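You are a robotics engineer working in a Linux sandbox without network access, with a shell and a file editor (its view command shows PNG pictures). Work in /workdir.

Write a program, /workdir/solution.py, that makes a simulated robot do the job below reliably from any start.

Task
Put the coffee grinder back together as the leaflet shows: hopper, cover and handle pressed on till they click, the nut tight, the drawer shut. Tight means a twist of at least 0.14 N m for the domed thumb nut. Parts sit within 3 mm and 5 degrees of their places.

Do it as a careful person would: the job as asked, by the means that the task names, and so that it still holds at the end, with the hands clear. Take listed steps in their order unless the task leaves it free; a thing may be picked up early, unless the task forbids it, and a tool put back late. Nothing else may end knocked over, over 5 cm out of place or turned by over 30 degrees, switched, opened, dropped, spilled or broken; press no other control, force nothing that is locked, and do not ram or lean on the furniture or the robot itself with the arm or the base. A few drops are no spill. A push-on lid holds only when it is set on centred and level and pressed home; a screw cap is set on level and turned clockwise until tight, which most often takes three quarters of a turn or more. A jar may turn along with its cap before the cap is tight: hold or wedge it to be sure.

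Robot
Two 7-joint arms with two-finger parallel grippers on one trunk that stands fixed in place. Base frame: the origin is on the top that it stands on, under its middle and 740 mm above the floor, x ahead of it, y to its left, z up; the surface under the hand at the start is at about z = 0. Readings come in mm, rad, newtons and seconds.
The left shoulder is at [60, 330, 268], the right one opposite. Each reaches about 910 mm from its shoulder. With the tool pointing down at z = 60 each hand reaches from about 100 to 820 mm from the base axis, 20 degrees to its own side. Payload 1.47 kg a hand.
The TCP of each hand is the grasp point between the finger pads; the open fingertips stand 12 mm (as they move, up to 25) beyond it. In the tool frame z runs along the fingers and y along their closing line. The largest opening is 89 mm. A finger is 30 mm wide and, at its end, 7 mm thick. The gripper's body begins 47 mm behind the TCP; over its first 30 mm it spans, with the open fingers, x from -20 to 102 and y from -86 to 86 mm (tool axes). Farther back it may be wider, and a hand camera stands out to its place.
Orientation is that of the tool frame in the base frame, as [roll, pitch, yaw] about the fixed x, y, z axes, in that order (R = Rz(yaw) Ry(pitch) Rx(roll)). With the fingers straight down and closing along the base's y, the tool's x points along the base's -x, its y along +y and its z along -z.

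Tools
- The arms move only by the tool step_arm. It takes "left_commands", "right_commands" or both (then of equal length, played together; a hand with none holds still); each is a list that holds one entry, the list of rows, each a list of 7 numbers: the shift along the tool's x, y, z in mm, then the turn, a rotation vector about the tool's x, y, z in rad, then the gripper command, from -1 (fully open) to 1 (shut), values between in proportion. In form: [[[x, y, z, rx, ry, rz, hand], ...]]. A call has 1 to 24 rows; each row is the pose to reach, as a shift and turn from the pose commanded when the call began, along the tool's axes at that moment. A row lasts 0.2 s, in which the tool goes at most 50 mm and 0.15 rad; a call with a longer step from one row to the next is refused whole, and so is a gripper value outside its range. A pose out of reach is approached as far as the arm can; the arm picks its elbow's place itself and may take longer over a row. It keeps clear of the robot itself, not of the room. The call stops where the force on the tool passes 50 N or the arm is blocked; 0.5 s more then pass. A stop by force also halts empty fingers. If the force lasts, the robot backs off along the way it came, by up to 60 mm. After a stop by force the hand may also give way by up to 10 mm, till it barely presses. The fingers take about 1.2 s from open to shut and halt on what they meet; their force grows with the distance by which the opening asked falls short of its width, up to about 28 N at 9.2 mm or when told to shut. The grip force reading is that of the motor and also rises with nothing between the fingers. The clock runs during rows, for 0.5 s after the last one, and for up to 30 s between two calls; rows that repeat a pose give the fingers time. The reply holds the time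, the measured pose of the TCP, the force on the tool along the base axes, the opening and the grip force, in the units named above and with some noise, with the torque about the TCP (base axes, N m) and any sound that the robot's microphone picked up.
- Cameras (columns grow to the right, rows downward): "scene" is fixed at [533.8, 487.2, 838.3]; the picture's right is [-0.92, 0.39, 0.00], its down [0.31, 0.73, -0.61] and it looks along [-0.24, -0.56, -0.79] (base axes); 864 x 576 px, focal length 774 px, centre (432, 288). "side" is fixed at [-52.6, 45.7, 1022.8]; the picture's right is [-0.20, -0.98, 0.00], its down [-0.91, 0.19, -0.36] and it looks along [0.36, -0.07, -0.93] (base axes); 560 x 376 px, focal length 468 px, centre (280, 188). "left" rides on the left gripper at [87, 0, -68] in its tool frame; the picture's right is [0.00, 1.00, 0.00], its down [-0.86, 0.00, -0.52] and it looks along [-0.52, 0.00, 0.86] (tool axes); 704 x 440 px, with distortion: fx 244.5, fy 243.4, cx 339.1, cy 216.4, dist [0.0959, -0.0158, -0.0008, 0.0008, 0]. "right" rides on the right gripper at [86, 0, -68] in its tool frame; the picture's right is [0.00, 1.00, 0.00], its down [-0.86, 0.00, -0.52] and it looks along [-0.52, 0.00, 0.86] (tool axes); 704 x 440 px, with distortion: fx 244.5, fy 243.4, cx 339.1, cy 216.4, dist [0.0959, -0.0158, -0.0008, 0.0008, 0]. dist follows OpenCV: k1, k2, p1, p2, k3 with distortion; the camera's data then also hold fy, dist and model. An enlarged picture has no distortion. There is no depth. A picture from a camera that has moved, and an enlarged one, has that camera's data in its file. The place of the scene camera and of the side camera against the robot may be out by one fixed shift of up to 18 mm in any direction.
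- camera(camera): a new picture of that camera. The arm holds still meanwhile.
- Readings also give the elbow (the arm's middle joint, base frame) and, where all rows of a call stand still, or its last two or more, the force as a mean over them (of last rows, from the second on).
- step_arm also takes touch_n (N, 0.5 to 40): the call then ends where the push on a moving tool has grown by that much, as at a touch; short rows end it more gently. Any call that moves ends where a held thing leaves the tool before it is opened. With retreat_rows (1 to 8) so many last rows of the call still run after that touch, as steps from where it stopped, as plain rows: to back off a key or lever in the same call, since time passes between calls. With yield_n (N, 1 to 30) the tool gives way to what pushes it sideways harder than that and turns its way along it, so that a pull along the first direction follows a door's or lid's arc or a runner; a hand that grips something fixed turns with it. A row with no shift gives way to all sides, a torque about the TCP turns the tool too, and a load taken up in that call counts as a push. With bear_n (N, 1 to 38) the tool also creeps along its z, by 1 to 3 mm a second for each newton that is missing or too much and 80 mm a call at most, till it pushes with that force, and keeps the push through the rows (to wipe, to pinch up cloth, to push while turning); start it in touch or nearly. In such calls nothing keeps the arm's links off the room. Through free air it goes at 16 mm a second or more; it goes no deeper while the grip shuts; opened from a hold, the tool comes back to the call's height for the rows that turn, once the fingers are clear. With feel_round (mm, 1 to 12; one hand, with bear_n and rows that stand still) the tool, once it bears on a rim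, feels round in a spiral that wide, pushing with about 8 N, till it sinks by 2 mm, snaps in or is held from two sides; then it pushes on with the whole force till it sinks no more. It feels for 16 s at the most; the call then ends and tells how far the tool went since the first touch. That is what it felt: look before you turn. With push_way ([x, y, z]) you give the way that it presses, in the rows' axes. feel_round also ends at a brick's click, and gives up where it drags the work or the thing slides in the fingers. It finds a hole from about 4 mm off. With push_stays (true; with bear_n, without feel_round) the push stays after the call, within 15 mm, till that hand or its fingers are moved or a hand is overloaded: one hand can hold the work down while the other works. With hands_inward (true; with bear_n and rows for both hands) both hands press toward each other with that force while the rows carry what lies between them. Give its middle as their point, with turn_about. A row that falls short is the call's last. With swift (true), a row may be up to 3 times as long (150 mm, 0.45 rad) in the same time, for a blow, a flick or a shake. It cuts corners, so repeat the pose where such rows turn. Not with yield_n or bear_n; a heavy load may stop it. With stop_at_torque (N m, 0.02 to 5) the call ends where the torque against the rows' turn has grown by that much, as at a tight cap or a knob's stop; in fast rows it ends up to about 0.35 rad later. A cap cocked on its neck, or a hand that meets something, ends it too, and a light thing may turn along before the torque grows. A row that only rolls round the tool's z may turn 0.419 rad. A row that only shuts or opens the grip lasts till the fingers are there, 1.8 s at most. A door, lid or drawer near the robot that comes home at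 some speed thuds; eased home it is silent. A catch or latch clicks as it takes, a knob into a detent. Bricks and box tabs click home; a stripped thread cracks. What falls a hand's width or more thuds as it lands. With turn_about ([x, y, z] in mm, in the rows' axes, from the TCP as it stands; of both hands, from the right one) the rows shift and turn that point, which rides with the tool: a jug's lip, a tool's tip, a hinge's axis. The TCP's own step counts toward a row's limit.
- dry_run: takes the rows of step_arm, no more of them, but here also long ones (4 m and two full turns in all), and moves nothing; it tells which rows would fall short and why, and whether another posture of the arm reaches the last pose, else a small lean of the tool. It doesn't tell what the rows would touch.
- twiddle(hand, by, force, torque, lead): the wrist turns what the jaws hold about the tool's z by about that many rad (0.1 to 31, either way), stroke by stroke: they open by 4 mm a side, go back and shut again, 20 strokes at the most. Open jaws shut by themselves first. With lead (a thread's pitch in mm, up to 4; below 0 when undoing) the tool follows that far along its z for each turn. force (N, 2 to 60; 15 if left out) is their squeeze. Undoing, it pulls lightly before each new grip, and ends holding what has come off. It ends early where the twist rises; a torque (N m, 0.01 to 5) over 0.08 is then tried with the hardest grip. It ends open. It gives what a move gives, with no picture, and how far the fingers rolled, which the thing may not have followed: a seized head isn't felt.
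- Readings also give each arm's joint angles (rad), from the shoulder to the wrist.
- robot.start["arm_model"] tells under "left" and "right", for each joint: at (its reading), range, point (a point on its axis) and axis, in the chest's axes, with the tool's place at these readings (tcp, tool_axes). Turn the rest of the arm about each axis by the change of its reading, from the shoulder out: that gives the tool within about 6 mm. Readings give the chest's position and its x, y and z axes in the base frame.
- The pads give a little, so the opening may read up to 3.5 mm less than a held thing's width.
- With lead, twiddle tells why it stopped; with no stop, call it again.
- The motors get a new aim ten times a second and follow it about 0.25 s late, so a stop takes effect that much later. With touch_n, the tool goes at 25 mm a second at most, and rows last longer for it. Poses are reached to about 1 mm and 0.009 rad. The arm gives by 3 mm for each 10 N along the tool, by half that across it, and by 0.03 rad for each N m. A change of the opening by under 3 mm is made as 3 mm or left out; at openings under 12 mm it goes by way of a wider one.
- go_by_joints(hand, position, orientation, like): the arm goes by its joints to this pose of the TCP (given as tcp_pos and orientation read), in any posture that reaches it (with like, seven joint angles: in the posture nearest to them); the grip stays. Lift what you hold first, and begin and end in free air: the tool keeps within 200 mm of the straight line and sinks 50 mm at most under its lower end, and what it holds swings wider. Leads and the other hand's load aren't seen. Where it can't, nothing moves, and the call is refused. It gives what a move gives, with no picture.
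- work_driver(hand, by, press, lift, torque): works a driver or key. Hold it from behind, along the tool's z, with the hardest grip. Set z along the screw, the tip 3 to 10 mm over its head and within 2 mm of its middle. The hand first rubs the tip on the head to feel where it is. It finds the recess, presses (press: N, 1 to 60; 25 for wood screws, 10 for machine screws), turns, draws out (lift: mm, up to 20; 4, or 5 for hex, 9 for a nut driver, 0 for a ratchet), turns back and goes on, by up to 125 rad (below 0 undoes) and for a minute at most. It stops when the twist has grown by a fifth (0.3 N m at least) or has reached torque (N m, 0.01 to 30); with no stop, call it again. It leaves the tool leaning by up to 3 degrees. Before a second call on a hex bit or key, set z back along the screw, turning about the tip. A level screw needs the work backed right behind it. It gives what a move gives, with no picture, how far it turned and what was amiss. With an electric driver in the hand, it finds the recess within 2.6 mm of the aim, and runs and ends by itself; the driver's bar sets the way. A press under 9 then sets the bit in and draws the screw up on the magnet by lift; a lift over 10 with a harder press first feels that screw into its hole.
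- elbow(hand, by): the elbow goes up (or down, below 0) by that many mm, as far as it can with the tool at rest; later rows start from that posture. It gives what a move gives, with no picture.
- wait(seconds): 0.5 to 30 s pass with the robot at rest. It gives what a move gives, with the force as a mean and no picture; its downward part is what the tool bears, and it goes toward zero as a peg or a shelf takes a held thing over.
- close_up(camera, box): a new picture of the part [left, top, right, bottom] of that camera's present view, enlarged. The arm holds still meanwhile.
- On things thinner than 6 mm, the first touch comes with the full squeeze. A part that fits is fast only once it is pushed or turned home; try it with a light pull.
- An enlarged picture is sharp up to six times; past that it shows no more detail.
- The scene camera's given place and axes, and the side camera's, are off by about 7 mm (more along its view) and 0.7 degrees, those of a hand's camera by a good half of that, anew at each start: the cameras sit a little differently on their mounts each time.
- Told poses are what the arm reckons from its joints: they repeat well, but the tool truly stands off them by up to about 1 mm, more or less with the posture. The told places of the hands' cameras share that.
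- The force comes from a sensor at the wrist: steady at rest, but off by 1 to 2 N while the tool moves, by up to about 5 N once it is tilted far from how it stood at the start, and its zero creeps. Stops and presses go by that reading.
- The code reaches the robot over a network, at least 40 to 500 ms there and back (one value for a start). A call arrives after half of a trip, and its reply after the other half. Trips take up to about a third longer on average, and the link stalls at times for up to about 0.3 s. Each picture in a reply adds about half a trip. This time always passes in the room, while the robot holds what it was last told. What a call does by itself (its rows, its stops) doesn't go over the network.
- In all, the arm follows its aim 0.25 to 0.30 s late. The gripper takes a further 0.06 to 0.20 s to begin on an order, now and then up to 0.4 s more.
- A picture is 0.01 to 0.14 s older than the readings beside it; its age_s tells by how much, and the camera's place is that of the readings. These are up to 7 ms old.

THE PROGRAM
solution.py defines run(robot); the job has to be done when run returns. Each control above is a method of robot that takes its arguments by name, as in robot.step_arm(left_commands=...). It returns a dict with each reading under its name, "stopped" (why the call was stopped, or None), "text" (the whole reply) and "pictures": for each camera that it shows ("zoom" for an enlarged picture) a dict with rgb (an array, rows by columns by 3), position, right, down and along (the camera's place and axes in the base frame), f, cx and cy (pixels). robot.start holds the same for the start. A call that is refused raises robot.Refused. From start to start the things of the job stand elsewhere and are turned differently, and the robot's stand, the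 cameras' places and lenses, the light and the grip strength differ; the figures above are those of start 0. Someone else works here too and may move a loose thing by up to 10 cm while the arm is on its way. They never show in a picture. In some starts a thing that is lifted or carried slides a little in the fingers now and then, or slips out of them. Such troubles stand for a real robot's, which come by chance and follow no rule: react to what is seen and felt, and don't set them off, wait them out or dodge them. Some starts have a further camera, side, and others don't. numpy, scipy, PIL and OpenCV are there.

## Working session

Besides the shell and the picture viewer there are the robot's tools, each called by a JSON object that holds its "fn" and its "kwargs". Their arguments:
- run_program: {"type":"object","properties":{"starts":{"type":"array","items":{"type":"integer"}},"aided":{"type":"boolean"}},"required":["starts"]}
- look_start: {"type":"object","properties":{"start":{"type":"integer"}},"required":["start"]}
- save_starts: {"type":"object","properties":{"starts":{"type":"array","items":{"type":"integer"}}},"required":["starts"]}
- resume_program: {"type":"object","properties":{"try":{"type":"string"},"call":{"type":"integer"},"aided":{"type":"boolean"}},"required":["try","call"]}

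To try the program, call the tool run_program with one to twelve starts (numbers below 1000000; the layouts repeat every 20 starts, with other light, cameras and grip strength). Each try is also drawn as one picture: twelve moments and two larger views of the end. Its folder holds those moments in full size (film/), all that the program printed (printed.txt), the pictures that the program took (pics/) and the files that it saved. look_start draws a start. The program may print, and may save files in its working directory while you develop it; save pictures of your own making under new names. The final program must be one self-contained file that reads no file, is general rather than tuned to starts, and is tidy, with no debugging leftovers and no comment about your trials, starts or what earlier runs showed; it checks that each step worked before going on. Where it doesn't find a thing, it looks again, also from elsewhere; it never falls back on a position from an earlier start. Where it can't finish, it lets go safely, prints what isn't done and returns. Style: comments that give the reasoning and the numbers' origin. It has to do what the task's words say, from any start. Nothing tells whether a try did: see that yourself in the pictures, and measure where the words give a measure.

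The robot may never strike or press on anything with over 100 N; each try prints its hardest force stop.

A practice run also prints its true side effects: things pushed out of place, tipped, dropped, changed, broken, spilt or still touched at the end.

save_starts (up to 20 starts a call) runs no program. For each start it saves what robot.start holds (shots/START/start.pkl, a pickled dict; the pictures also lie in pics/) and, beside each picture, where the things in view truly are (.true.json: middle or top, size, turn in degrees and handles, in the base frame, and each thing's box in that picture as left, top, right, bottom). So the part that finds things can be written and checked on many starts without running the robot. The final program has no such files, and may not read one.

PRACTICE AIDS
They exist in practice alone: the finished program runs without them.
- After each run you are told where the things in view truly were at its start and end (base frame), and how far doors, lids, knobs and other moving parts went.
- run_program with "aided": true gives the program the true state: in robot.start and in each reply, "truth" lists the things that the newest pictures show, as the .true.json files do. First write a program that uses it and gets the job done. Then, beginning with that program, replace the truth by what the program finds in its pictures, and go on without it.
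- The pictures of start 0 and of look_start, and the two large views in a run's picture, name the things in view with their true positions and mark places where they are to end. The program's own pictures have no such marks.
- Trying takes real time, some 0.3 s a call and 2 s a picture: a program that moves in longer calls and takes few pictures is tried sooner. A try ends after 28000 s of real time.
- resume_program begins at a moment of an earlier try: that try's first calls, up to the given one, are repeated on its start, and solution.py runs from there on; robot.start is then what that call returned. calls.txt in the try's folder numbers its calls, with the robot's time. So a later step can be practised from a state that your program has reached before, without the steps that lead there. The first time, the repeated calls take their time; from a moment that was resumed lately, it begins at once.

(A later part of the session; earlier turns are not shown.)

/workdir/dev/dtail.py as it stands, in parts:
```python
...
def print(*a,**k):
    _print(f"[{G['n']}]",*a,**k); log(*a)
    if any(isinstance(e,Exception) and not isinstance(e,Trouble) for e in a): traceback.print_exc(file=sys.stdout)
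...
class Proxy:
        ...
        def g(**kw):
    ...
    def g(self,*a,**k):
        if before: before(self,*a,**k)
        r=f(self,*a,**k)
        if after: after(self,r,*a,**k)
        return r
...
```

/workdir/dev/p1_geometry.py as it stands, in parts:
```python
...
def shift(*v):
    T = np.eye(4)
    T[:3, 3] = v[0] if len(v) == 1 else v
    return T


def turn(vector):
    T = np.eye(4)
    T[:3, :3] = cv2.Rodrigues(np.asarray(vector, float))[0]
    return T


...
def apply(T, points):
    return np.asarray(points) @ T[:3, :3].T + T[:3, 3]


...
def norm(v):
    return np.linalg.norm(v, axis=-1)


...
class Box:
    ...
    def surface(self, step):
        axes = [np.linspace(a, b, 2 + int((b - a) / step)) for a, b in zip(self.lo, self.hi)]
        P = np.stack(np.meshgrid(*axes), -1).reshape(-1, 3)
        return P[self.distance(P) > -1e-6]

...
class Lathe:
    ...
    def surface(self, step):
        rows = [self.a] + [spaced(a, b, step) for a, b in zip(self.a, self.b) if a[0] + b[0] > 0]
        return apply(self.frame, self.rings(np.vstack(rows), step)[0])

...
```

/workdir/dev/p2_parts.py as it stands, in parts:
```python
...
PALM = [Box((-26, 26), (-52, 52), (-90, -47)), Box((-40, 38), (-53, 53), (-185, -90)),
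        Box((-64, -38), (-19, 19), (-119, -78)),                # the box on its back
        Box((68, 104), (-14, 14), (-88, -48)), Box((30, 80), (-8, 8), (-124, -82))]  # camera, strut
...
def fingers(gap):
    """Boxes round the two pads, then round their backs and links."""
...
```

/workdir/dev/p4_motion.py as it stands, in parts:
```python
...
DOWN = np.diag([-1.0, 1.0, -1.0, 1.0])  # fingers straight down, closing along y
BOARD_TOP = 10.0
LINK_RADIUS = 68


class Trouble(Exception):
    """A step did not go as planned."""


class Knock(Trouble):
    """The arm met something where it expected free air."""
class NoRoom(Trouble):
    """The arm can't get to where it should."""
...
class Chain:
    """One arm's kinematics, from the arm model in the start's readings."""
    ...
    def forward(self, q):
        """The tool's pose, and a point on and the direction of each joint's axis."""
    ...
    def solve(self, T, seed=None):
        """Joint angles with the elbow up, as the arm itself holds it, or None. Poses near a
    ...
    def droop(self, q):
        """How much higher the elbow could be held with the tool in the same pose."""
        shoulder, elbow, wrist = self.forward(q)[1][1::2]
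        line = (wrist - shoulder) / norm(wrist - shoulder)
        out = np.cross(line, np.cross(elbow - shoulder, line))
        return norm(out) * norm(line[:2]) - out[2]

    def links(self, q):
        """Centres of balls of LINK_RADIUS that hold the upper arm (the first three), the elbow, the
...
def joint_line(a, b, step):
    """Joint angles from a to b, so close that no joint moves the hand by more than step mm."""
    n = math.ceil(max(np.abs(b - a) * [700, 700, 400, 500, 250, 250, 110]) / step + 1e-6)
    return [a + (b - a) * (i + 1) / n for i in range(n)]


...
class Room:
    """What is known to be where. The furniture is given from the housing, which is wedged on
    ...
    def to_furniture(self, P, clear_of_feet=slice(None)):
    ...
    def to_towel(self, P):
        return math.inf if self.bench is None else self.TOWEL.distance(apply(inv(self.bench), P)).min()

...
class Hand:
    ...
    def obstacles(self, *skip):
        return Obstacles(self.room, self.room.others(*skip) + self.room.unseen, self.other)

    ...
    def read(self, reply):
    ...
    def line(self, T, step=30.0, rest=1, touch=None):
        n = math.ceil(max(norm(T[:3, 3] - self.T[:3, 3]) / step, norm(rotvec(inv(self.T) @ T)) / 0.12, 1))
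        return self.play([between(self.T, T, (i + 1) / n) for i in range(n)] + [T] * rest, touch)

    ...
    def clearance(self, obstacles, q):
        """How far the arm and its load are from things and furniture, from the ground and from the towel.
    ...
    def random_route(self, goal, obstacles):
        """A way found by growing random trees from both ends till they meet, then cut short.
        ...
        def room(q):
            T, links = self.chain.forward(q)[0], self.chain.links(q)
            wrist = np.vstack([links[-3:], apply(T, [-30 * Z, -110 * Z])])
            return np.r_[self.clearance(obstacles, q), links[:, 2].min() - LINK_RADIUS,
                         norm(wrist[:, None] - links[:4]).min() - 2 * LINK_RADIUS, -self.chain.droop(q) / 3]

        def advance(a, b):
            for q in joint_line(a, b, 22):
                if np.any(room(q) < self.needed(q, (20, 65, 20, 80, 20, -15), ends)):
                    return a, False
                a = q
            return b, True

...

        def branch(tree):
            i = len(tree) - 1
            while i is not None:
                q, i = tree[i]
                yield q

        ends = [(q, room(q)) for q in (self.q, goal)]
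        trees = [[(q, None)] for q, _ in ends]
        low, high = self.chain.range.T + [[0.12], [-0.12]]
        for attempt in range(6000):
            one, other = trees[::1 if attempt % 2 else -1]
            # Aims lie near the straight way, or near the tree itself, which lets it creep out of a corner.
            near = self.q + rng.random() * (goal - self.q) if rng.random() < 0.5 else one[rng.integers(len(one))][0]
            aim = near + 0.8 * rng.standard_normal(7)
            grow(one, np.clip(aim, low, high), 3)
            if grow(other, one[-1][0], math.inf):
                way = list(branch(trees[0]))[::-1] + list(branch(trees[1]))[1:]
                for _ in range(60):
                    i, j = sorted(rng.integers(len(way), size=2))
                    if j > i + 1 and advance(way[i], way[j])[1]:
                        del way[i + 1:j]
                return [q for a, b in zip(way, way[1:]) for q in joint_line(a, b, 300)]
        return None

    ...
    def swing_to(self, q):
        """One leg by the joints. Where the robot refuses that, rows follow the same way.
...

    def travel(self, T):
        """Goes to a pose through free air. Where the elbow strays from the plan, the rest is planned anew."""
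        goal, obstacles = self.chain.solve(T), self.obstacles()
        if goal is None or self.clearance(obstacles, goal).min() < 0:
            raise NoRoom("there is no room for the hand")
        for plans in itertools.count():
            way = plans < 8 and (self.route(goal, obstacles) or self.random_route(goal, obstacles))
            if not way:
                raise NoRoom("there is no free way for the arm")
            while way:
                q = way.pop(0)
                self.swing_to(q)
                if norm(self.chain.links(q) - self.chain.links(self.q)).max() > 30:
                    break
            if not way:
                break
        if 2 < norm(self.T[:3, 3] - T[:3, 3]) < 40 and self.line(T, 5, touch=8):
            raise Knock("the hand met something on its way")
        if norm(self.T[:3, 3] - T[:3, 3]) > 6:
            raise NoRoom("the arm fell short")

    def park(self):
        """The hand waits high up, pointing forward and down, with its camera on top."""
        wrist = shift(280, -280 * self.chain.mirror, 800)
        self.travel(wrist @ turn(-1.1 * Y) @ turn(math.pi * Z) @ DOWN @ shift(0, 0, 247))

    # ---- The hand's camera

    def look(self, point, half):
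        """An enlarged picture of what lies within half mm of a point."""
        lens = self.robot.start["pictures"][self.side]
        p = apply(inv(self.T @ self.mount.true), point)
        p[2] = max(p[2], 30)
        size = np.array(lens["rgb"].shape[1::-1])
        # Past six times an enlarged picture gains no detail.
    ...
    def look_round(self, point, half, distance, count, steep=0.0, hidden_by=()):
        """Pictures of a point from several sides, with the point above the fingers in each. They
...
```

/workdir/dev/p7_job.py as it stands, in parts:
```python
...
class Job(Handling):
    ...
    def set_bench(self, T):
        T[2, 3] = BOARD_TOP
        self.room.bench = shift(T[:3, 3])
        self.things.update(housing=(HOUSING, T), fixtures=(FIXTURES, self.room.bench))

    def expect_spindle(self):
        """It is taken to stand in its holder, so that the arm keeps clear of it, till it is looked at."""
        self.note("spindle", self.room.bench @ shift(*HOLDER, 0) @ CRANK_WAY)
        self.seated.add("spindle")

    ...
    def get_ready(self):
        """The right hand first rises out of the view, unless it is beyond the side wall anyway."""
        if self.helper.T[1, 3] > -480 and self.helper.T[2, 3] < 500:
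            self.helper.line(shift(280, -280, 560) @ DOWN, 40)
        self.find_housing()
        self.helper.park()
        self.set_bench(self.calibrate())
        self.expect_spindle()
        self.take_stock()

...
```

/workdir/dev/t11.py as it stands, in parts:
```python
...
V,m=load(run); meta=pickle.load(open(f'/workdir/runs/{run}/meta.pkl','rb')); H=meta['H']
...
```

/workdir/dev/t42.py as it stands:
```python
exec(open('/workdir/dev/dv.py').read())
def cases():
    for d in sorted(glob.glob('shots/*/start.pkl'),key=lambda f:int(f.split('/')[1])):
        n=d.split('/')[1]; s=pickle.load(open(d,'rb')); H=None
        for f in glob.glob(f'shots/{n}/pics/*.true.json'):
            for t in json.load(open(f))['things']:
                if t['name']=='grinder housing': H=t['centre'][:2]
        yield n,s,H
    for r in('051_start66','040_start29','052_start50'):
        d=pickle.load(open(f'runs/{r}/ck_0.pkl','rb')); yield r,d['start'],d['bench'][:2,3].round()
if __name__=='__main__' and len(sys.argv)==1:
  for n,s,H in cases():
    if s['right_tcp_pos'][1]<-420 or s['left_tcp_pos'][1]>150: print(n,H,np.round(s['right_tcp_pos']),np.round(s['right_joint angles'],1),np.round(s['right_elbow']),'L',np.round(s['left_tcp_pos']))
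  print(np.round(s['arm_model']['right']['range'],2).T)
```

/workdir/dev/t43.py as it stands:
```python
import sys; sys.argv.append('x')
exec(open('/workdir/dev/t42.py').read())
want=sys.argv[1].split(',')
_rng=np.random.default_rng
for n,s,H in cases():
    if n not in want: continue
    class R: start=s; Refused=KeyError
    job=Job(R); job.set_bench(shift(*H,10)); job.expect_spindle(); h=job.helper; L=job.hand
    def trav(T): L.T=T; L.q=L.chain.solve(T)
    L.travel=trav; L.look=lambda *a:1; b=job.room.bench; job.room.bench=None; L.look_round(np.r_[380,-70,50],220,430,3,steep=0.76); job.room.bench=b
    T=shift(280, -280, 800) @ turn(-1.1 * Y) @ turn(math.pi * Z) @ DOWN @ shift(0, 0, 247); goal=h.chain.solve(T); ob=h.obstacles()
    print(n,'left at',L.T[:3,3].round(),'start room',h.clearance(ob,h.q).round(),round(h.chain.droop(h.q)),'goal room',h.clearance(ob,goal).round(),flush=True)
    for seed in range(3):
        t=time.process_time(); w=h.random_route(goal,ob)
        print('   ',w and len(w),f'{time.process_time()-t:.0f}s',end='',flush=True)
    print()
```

```bash
cd /workdir; export OMP_NUM_THREADS=1 OPENBLAS_NUM_THREADS=1; pkill -f t43.py; cat > dev/t53.py <<'E'
import sys; sys.argv.append('x')
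exec(open('/workdir/dev/t42.py').read())
want=sys.argv[1].split(',')
for n,s,H in cases():
    if n not in want: continue
    class R: start=s; Refused=KeyError
    job=Job(R); job.set_bench(shift(*H,10)); job.expect_spindle(); h=job.helper; L=job.hand
    def trav(T): L.T=T; L.q=L.chain.solve(T)
    L.travel=trav; L.look=lambda *a:1; b=job.room.bench; job.room.bench=None; L.look_round(np.r_[380,-70,50],220,430,3,steep=0.76); job.room.bench=b
    T=shift(280, -280, 800) @ turn(-1.1 * Y) @ turn(math.pi * Z) @ DOWN @ shift(0, 0, 247); goal=h.chain.solve(T); ob=h.obstacles()
    for seed in range(3):
        w=h.random_route(goal,ob)
        if w:
            for q in [h.q]+w:
                T,P,_=h.chain.forward(q); print(q,'tcp',T[:3,3].round(),'elb',P[3].round(),'wr',P[5].round(),h.clearance(ob,q).round(),round(h.chain.droop(q)))
            break
E
(timeout 560 python3 dev/t53.py 2 > /tmp/a.txt 2>&1 &) ; timeout 560 python3 dev/t53.py 040_start29; cat /tmp/a.txt
```

```text
[-0.92 -0.31 -0.53  2.   -0.16  1.42  1.74] tcp [  69. -731.  336.] elb [  11. -308.  561.] wr [  57. -656.  583.] [ 16. 325. -72.] 4
[-1.08 -0.65 -0.87  2.1   0.08  1.36  1.46] tcp [ -72. -683.  371.] elb [ -46. -215.  521.] wr [-163. -543.  568.] [ 30. 344.  97.] 41
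[-1.37 -0.61 -0.78  2.12  0.09  1.3   1.5 ] tcp [-143. -659.  372.] elb [  -3. -202.  529.] wr [-183. -501.  572.] [ 30. 345. 134.] 32
[-1.66 -0.57 -0.7   2.14  0.09  1.23  1.53] tcp [-210. -620.  370.] elb [  38. -203.  536.] wr [-199. -460.  573.] [ 30. 343. 152.] 23
[-1.71 -0.15 -1.12  1.78  0.07  1.7   1.68] tcp [-306. -460.  334.] elb [  16. -303.  561.] wr [-317. -409.  587.] [ 26. 306. 121.] 2
[-1.76 -0.1  -1.01  1.4  -0.27  2.14  1.77] tcp [-286. -376.  458.] elb [  17. -319.  562.] wr [-283. -421.  713.] [ 22. 429. 105.] 1
[-1.71 -0.21 -0.96  1.09 -0.55  2.48  1.06] tcp [-225. -294.  567.] elb [  22. -293.  561.] wr [-210. -364.  815.] [ 30. 535. 132.] 4
[-1.65 -0.31 -0.91  0.77 -0.83  2.82  0.36] tcp [-126. -210.  624.] elb [  24. -267.  556.] wr [-122. -269.  876.] [ 30. 596. 158.] 7
[-1.37 -0.63 -0.56  1.24 -0.61  2.52  0.74] tcp [-178. -347.  576.] elb [   6. -200.  530.] wr [-130. -326.  829.] [ 30. 557. 181.] 33
[-1.09 -0.95 -0.2   1.71 -0.39  2.21  1.12] tcp [ -42. -452.  545.] elb [ -46. -149.  479.] wr [ -26. -337.  776.] [ 23. 527.   6.] 42
[-1.06 -0.95 -0.17  1.77 -0.36  2.38  1.2 ] tcp [ -26. -415.  517.] elb [ -49. -153.  481.] wr [  -4. -351.  767.] [ 21. 499.  18.] 30
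[-1.   -0.99 -0.14  1.78 -0.39  2.42  1.27] tcp [ -29. -404.  517.] elb [ -63. -152.  472.] wr [  -3. -336.  765.] [ 30. 498.  30.] 36
[-1.05 -0.94  0.13  1.85 -0.26  2.61  1.49] tcp [  38. -338.  506.] elb [ -35. -148.  483.] wr [ 116. -318.  751.] [ 30. 473.  61.] 15
[-1.01 -0.96  0.24  1.79 -0.14  2.63  1.5 ] tcp [  70. -305.  512.] elb [ -41. -144.  477.] wr [ 132. -263.  758.] [ 25. 475. 121.] 43
[-0.8  -0.77  0.21  1.84  0.11  2.88  1.32] tcp [  70. -272.  518.] elb [ -49. -202.  514.] wr [ 184. -334.  741.] [ 30. 467.  82.] 10
[-0.57 -0.65  0.4   2.14 -0.01  2.11 -1.03] tcp [ 224. -347.  376.] elb [ -46. -238.  530.] wr [ 287. -298.  621.] [ 30. 337. 105.] 13
[-0.38 -0.62  0.23  1.98  0.01  1.5  -0.4 ] tcp [ 395. -364.  461.] elb [ -54. -272.  537.] wr [ 265. -312.  678.] [ 30. 426. 107.] 5
[-0.18 -0.58  0.07  1.82  0.02  0.89  0.24] tcp [ 491. -367.  657.] elb [ -54. -305.  542.] wr [ 244. -336.  725.] [ 30. 623.  81.] 0
[-0.09 -0.56  0.15  1.78  0.    0.82  0.09] tcp [ 500. -280.  688.] elb [ -50. -312.  544.] wr [ 246. -286.  732.] [ 30. 656.  90.] 2
[ 0.73 -1.49 -0.72  2.25 -0.89  2.13 -3.06] tcp [ 212. -581.  308.] elb [-131. -549.  331.] wr [ 136. -588.  555.] [ 15. 296.   8.] 223
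[ 0.67 -1.47 -0.68  2.2  -0.86  2.08 -2.92] tcp [ 209. -590.  336.] elb [-144. -535.  338.] wr [ 110. -591.  574.] [ 24. 322.  12.] 215
[ 0.35 -1.09 -0.8   2.08 -0.82  2.08 -2.52] tcp [ 130. -638.  342.] elb [-155. -448.  437.] wr [ 113. -609.  598.] [ 30. 320.  32.] 122
[ 0.02 -0.7  -0.93  1.96 -0.77  2.08 -2.12] tcp [  32. -660.  353.] elb [-104. -376.  512.] wr [  99. -648.  602.] [ 30. 318.  21.] 53
[-0.36 -0.61 -0.93  1.95 -0.76  2.23 -2.  ] tcp [ -93. -592.  366.] elb [ -87. -319.  526.] wr [   3. -651.  598.] [ 30. 324.  61.] 38
[-0.75 -0.51 -0.94  1.95 -0.75  2.38 -1.88] tcp [-166. -488.  386.] elb [ -54. -281.  539.] wr [ -95. -626.  592.] [ 29. 337.  96.] 27
[-1.14 -0.42 -0.94  1.94 -0.73  2.52 -1.76] tcp [-183. -378.  413.] elb [ -16. -266.  548.] wr [-185. -572.  583.] [ 30. 355. 119.] 17
[-1.53 -0.32 -0.95  1.94 -0.72  2.67 -1.64] tcp [-156. -289.  444.] elb [  15. -269.  556.] wr [-258. -489.  572.] [ 30. 375. 111.] 10
[-1.92 -0.22 -0.95  1.93 -0.71  2.81 -1.52] tcp [-108. -235.  477.] elb [  32. -282.  560.] wr [-305. -380.  558.] [ 30. 402.  94.] 5
[-2.31 -0.13 -0.96  1.93 -0.69  2.96 -1.4 ] tcp [ -63. -212.  510.] elb [  33. -296.  562.] wr [-315. -256.  542.] [ 30. 419.  82.] 1
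[-2.37 -0.21 -1.16  1.87 -0.64  2.96 -1.58] tcp [ -19. -170.  504.] elb [  56. -267.  559.] wr [-269. -134.  561.] [ 30. 418.  93.] 5
[-1.97 -0.29 -0.99  1.53 -0.72  2.95 -1.73] tcp [ -88. -207.  548.] elb [  41. -262.  557.] wr [-279. -292.  698.] [ 30. 485. 106.] 8
[-1.56 -0.36 -0.83  1.18 -0.8   2.94 -1.88] tcp [-121. -259.  592.] elb [  21. -261.  555.] wr [-189. -374.  813.] [ 22. 546. 115.] 11
[-1.28 -0.45 -0.78  0.9  -0.84  2.93 -2.06] tcp [-138. -265.  611.] elb [  -2. -252.  548.] wr [-143. -319.  863.] [ 30. 578. 124.] 17
[-1.   -0.53 -0.73  0.62 -0.88  2.92 -2.24] tcp [-165. -269.  615.] elb [ -32. -252.  540.] wr [-150. -236.  871.] [ 30. 596. 129.] 17
[-0.81 -0.76 -0.54  0.92 -0.94  2.87 -1.93] tcp [-202. -308.  585.] elb [ -75. -227.  512.] wr [-189. -276.  841.] [ 30. 565. 145.] 51
[-0.63 -0.98 -0.35  1.23 -1.01  2.83 -1.62] tcp [-215. -352.  557.] elb [-125. -218.  473.] wr [-185. -302.  808.] [ 22. 540. 158.] 93
[-0.62 -1.   -0.3   1.24 -1.04  2.82 -1.63] tcp [-217. -349.  560.] elb [-128. -215.  468.] wr [-182. -285.  807.] [ 30. 545. 160.] 98
[-0.56 -1.02 -0.18  1.31 -0.85  2.79 -1.78] tcp [-165. -367.  569.] elb [-134. -220.  465.] wr [-146. -279.  811.] [ 30. 555. 159.] 98
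[-0.68 -0.91  0.08  1.48 -0.88  2.75 -2.26] tcp [ -81. -358.  603.] elb [ -93. -202.  489.] wr [  17. -254.  818.] [ 30. 574.  79.] 49
[-0.55 -1.18 -0.1   1.92 -0.07  2.42 -1.36] tcp [  37. -356.  483.] elb [-156. -203.  429.] wr [ -25. -324.  732.] [ 28. 469.  34.] 75
[-0.58 -1.16 -0.11  1.93 -0.02  2.42 -1.36] tcp [  43. -350.  481.] elb [-151. -199.  432.] wr [ -20. -329.  731.] [ 22. 465.  27.] 69
[-0.6  -1.18 -0.1   1.94  0.06  2.45 -1.34] tcp [  47. -330.  478.] elb [-151. -194.  428.] wr [ -21. -325.  727.] [ 30. 460.  34.] 72
[-0.33 -1.42  0.1   2.28 -0.11  1.81 -1.71] tcp [ 158. -372.  465.] elb [-206. -235.  363.] wr [   1. -274.  644.] [ 30. 429.  55.] 105
[-0.05 -1.28  0.22  2.47 -0.39  1.61 -1.6 ] tcp [ 233. -391.  427.] elb [-205. -306.  401.] wr [  85. -261.  594.] [ 20. 393.  54.] 39
[-0.02 -1.26  0.24  2.49 -0.37  1.66 -1.64] tcp [ 227. -383.  410.] elb [-203. -312.  405.] wr [  91. -254.  588.] [ 27. 377.  65.] 41
[ 0.26 -1.19 -0.03  2.15  0.14  1.04 -1.1 ] tcp [ 286. -257.  655.] elb [-184. -396.  425.] wr [  45. -345.  686.] [ 24. 594.  24.] 23
[ 0.21 -1.07  0.19  2.    0.23  0.5  -0.29] tcp [ 247. -162.  825.] elb [-170. -368.  453.] wr [  34. -259.  716.] [ 30. 736. 107.] 40
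[ 0.09 -0.86  0.15  1.93  0.18  0.62 -0.07] tcp [ 373. -196.  771.] elb [-128. -339.  499.] wr [ 127. -264.  728.] [ 30. 708.  97.] 8
[-0.03 -0.64  0.11  1.87  0.13  0.74  0.16] tcp [ 476. -261.  697.] elb [ -74. -320.  534.] wr [ 221. -290.  722.] [ 20. 656.  74.] 1
[-0.06 -0.59  0.12  1.79 -0.03  0.86 -0.02] tcp [ 487. -289.  683.] elb [ -58. -317.  541.] wr [ 234. -292.  734.] [ 28. 649.  72.] 1
[-0.09 -0.56  0.15  1.78  0.    0.82  0.09] tcp [ 500. -280.  688.] elb [ -50. -313.  544.] wr [ 246. -286.  732.] [ 29. 656.  77.] 2
```

```bash
cd /workdir; export OMP_NUM_THREADS=1 OPENBLAS_NUM_THREADS=1; cat > dev/t54.py <<'E'
exec(open('/workdir/dev/dv.py').read())
s=pickle.load(open('shots/1001/start.pkl','rb')); c=Chain(s,'right')
rooms=[]
for H in ((370,-55),(420,-155),(370,-105)):
    r=Room(); r.bench=shift(*H,10); rooms.append(r)
cloud=np.vstack([b.surface(45) for b in PALM+fingers(89)])
def margins(q):
    T=c.forward(q)[0]; links=c.links(q); P=apply(T,cloud)
    wrist=np.vstack([links[-3:],apply(T,[-30*Z,-110*Z])])
    return np.array([min(min(r.to_furniture(P),r.to_furniture(links,slice(3,None))-68) for r in rooms[:2]),
      min(min(r.to_towel(P),r.to_towel(links)-68) for r in rooms[:2]), norm(wrist[:,None]-links[:4]).min()-136+25, 95-1.5*c.droop(q),
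      400*np.min([q-c.range[:,0],c.range[:,1]-q])-60, 400*(q[3]-0.7)+40, 400*(q[5]-0.2)])
def seg(a,b):
    qs=[a]+joint_line(a,b,70); m=np.array([margins(q) for q in qs]); return np.exp(-np.minimum(m,120)/12).sum(1).max()+0.1*np.exp(-np.minimum(m,120)/12).sum(1).mean()+0.0002*len(qs), m.min(0)
V=np.array([[-1.66,-0.4,-0.9,2.0,0.09,1.4,1.53],[-1.72,-0.21,-0.96,1.2,-0.4,2.3,1.2],[-1.37,-0.63,-0.56,1.24,-0.5,2.5,0.9],[-1.05,-0.9,0.1,1.75,-0.26,2.5,1.0],[-0.57,-0.65,0.3,1.9,0,2.1,0.3],[-0.09,-0.56,0.15,1.78,0,0.82,0.09]])
rng=np.random.default_rng(int(sys.argv[1])); C=[seg(a,b)[0] for a,b in zip(V,V[1:])]; t=time.time(); n=0
while time.time()-t<420:
    i=rng.integers(len(V)-1); q=V[i]+rng.choice([0.03,0.1,0.25])*rng.standard_normal(7)*(rng.random(7)<0.6); n+=1
    if i==0:
        w=c.forward(q)[1][5]
        if w[1]>-440 or w[2]>560: continue
    new={j:seg(q if j==i else V[j],q if j+1==i else V[j+1])[0] for j in(i-1,i) if j>=0}
    if sum(new.values())<sum(C[j] for j in new):
        V[i]=q
        for j in new: C[j]=new[j]
V=V.round(2); print(n,V.tolist())
for a,b in zip(V,V[1:]):
    T,P,_=c.forward(a); print(a,'tcp',T[:3,3].round(),'elb',P[3].round(),'wr',P[5].round(),round(c.droop(a)),seg(a,b)[1].round())
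E
(python3 dev/t54.py 1 > /tmp/a.txt 2>&1 &) ; python3 dev/t54.py 2; sleep 3; cat /tmp/a.txt
```

```text
20677 [[-1.93, -0.43, -0.69, 2.53, -1.07, 2.66, 1.3], [-2.22, -0.43, -0.69, 1.56, -0.39, 2.67, 0.85], [-1.18, -0.63, -0.42, 0.78, -0.87, 2.78, 1.03], [-0.78, -0.91, 0.14, 1.73, 0.98, 2.78, 1.31], [-0.4, -0.62, 0.45, 1.76, 1.09, 1.86, -0.49], [-0.09, -0.56, 0.15, 1.78, 0.0, 0.82, 0.09]]
[-1.93 -0.43 -0.69  2.53 -1.07  2.66  1.3 ] tcp [-114. -198.  412.] elb [  59. -238.  551.] wr [-195. -443.  420.] 11 [ 72.  98. 107.  75. 115. 384. 984.]
[-2.22 -0.43 -0.69  1.56 -0.39  2.67  0.85] tcp [-102. -235.  505.] elb [  85. -242.  551.] wr [-213. -274.  735.] 13 [ 62. 115. 106.  49.  71.  72. 988.]
[-1.18 -0.63 -0.42  0.78 -0.87  2.78  1.03] tcp [-158. -272.  632.] elb [ -11. -214.  533.] wr [ -96. -208.  874.] 31 [  32.   50.   69.   35.   71.   72. 1032.]
[-0.78 -0.91  0.14  1.73  0.98  2.78  1.31] tcp [  97. -147.  560.] elb [ -77. -185.  489.] wr [  97. -287.  777.] 21 [ 62.  93.  82.  63.  71. 452. 664.]
[-0.4  -0.62  0.45  1.76  1.09  1.86 -0.49] tcp [289. -22. 563.] elb [ -52. -258.  534.] wr [ 238. -215.  727.] 17 [ 48.  47. 241.  69. 439. 464. 248.]
22935 [[-2.09, -0.48, -0.51, 2.42, 0.73, 1.6, 0.91], [-2.22, -0.44, -0.68, 1.75, -0.39, 2.6, 0.14], [-1.36, -0.6, -0.49, 0.79, -0.96, 2.77, 2.12], [-0.82, -0.86, 0.11, 1.54, 0.46, 2.76, 1.55], [-0.53, -0.57, 0.51, 1.67, 1.3, 2.06, 0.02], [-0.09, -0.56, 0.15, 1.78, 0.0, 0.82, 0.09]]
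[-2.09 -0.48 -0.51  2.42  0.73  1.6   0.91] tcp [ -66. -604.  326.] elb [  85. -235.  549.] wr [-192. -440.  481.] 9 [ 72.  90. 122.  75. 143. 460. 560.]
[-2.22 -0.44 -0.68  1.75 -0.39  2.6   0.14] tcp [-105. -243.  464.] elb [  87. -240.  551.] wr [-234. -298.  680.] 13 [ 60. 115. 113.  53.  75.  76. 960.]
[-1.36 -0.6  -0.49  0.79 -0.96  2.77  2.12] tcp [-159. -225.  629.] elb [   9. -211.  536.] wr [ -84. -200.  875.] 28 [  32.   49.   72.   39.   75.   76. 1024.]
[-0.82 -0.86  0.11  1.54  0.46  2.76  1.55] tcp [  93. -229.  560.] elb [ -64. -189.  499.] wr [  68. -276.  812.] 27 [ 67. 101.  73.  54.  79. 376. 744.]
[-0.53 -0.57  0.51  1.67  1.3   2.06  0.02] tcp [258.  -3. 597.] elb [ -30. -247.  540.] wr [ 257. -218.  740.] 17 [ 48.  47. 241.  69. 359. 428. 248.]
```

```bash
cd /workdir; export OMP_NUM_THREADS=1 OPENBLAS_NUM_THREADS=1; python3 - <<'E'
def sub(f,a,b):
    s=open(f).read(); assert s.count(a)==1,(f,a,s.count(a)); open(f,'w').write(s.replace(a,b))
f='dev/p4_motion.py'
s=open(f).read(); i=s.index('    def travel(self, T):'); j=s.index("    # ---- The hand's camera")
s=s[:i]+'''    def go_to(self, goal):
        """Takes a posture. Where the elbow strays from the plan, the rest of the way is planned anew."""
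        obstacles = self.obstacles()
        if goal is None or self.clearance(obstacles, goal).min() < 0:
            raise NoRoom("there is no room for the hand")
        for _ in range(8):
            way = self.route(goal, obstacles) or self.random_route(goal, obstacles)
            if not way:
                break
            for q in way:
                self.swing_to(q)
                if q is way[-1]:
                    return
                if norm(self.chain.links(q) - self.chain.links(self.q)).max() > 30:
                    break
        raise NoRoom("there is no free way for the arm")

    def travel(self, T):
        """Goes to a pose through free air."""
        self.go_to(self.chain.solve(T))
        if 2 < norm(self.T[:3, 3] - T[:3, 3]) < 40 and self.line(T, 5, touch=8):
            raise Knock("the hand met something on its way")
        if norm(self.T[:3, 3] - T[:3, 3]) > 6:
            raise NoRoom("the arm fell short")

    def park(self):
        """The hand waits high up, pointing forward and down, with its camera on top."""
        beyond_wall = self.T[1, 3] < self.room.bench[1, 3] - 400
        if self.side == "right" and (beyond_wall or self.T[0, 3] < 0):
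            for q in ROUND_THE_WALL[0 if beyond_wall else norm(ROUND_THE_WALL - self.q).argmin():]:
                self.go_to(q)
        wrist = shift(280, -280 * self.chain.mirror, 800)
        self.travel(wrist @ turn(-1.1 * Y) @ turn(math.pi * Z) @ DOWN @ shift(0, 0, 247))

'''+s[j:]
open(f,'w').write(s)
sub(f,'''LINK_RADIUS = 68
''','''LINK_RADIUS = 68
# The right hand may begin beyond the bench's side wall. These joint angles lead it back under the rail,
# up behind its shoulder and forward over it. They were worked out from the room's model below, for the
# most room (30 mm or more) wherever the robot stands: the passage is too narrow to find by chance.
ROUND_THE_WALL = np.array([(-2.09, -0.48, -0.51, 2.42, 0.73, 1.60, 0.91), (-2.22, -0.44, -0.68, 1.75, -0.39, 2.60, 0.14),
                           (-1.36, -0.60, -0.49, 0.79, -0.96, 2.77, 2.12), (-0.82, -0.86, 0.11, 1.54, 0.46, 2.76, 1.55)])
''')
sub(f,'''        trees = [[(q, None)] for q, _ in ends]
''','''        if advance(self.q, goal)[1]:
            return joint_line(self.q, goal, 200)
        trees = [[(q, None)] for q, _ in ends]
''')
sub(f,'joint_line(a, b, 300)','joint_line(a, b, 200)')
sub('dev/p7_job.py','''        if self.helper.T[1, 3] > -480 and self.helper.T[2, 3] < 500:
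''','''        if np.all(self.helper.T[:2, 3] > (150, -480)) and self.helper.T[2, 3] < 500:
''')
E
cat > dev/t55.py <<'E'
import sys; sys.argv.append('x')
exec(open('/workdir/dev/t42.py').read())
want=sys.argv[1].split(',')
for n,s,H in cases():
    if n not in want: continue
    class R: start=s; Refused=KeyError
    job=Job(R); job.set_bench(shift(*H,10)); job.expect_spindle(); h=job.helper; L=job.hand
    def trav(T): L.T=T; L.q=L.chain.solve(T)
    L.travel=trav; L.look=lambda *a:1; b=job.room.bench; job.room.bench=None; L.look_round(np.r_[380,-70,50],220,430,3,steep=0.76); job.room.bench=b
    q0=h.q; legs=[]
    def sw(q): h.q=q; h.T=h.chain.forward(q)[0]; legs.append(q)
    h.swing_to=sw; g=h.go_to; r=h.route
    def go(q):
        t=time.process_time(); k=len(legs); g(q); print(f'{len(legs)-k}({time.process_time()-t:.0f}s)',end=' ',flush=True)
    def route(*a):
        w=r(*a)
        if w: print('R',end='')
        return w
    h.go_to=go; h.route=route
    for rep in range(2):
        sw(q0); print(n,end=': ')
        try: h.park()
        except Trouble as e: print(e,end='')
        print()
E
(timeout 560 python3 dev/t55.py 2,5,9,15 > /tmp/a.txt 2>&1 &) ; timeout 560 python3 dev/t55.py 1001,051_start66,040_start29,052_start50; sleep 20; cat /tmp/a.txt
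```

```text
1001: 4(0s) 2(0s) 4(0s) 2(0s) 3(0s) 
1001: 4(0s) 2(0s) 4(0s) 2(0s) 3(0s) 
051_start66: 8(2s) 2(0s) 4(0s) 2(0s) 3(0s) 
051_start66: 6(1s) 2(0s) 4(0s) 2(0s) 3(0s) 
040_start29: 5(0s) 2(0s) 4(0s) 2(0s) 3(0s) 
040_start29: 5(0s) 2(0s) 4(0s) 2(0s) 3(0s) 
052_start50: 11(2s) 2(0s) 4(0s) 2(0s) 3(1s) 
052_start50: 16(3s) 2(0s) 4(0s) 2(0s) 6(0s) 
2: 14(2s) 2(0s) 4(0s) 2(0s) 4(1s) 
2: 13(1s) 2(0s) 4(0s) 2(0s) 5(1s) 
5: 14(2s) 2(0s) 4(0s) 2(0s) 5(1s) 
5: 11(2s) 2(0s) 4(0s) 2(0s) 5(1s) 
9: 12(2s) 2(0s) 4(0s) 2(0s) 3(0s) 
9: 13(2s) 2(0s) 4(0s) 2(0s) 3(0s) 
15: 13(2s) 2(0s) 4(0s) 2(0s) 5(1s) 
15: 11(3s) 2(0s) 4(0s) 2(0s) 4(1s) 
```

```bash
cd /workdir; ls dev; wc -l dev/p[1-7]*.py; cat dev/b.sh; cat dev/mockall.sh; ls runs | tail -8
```

```text
005_start15.pkl
006_start12.pkl
b.sh
b34.pkl
base.py
cal0.py
dtail.py
dv.py
e1.py
e10.py
e11.py
e12.py
e13.py
e14.py
e15.py
e16.py
e17.py
e18.py
e19.py
e2.py
e3.py
e4.py
e5.py
e6.py
e7.py
e8.py
e9.py
ecommon.py
m13.pkl
meas.py
mk.sh
mock.py
mockall.sh
mocklib.py
mont.py
old
p1_geometry.py
p2_parts.py
p3_vision.py
p4_motion.py
p4b_search.py
p5_parts.py
p6_handling.py
p7_job.py
sh.sh
t1.py
t10.py
t11.py
t12.py
t13.py
t14.py
t15.py
t16.py
t17.py
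t18.py
t19.py
t2.py
t20.py
t21.py
t22.py
t23.py
t24.py
t25.py
t26.py
t27.py
t28.py
t29.py
t3.py
t30.py
t31.py
t32.py
t33.py
t34.py
t35.py
t35o.py
t36.py
t37.py
t38.py
t39.py
t4.py
t40.py
t41.py
t42.py
t43.py
t44.py
t45.py
t46.py
t47.py
t48.py
t49.py
t5.py
t50.py
t51.py
t52.py
t53.py
t54.py
t55.py
t6.py
t7.py
t8.py
t9.py
t_pinch.py
x1.py
x2.py
   242 dev/p1_geometry.py
    70 dev/p2_parts.py
   226 dev/p3_vision.py
   531 dev/p4_motion.py
   126 dev/p4b_search.py
   118 dev/p5_parts.py
   451 dev/p6_handling.py
   517 dev/p7_job.py
  2281 total
#!/bin/bash
# b.sh [resume-checkpoint|-] [last step]
cd /workdir; r=${1:--}; [ "$r" = - ] && r=None || r="'$r'"
(cat dev/p[1-7]*.py dev/dtail.py; echo "RESUME=$r; LAST=${2:-99}") > solution.py; python3 -m pyflakes solution.py 2>/dev/null; python3 -c "exec(open('solution.py').read())"
#!/bin/bash
cd /workdir; export OMP_NUM_THREADS=1 OPENBLAS_NUM_THREADS=1
echo "$@" | tr ' ' '\n' | xargs -P2 -I{} sh -c 'python3 dev/mock.py {} > mock/{}.txt 2>&1'
for n in "$@"; do grep -v " ok cpu\|^   pick" mock/$n.txt | cut -c1-220; done
056_start29
057_start29
058_start1001
058_start29
058_start5
058_start50
058_start66
058_start9
```

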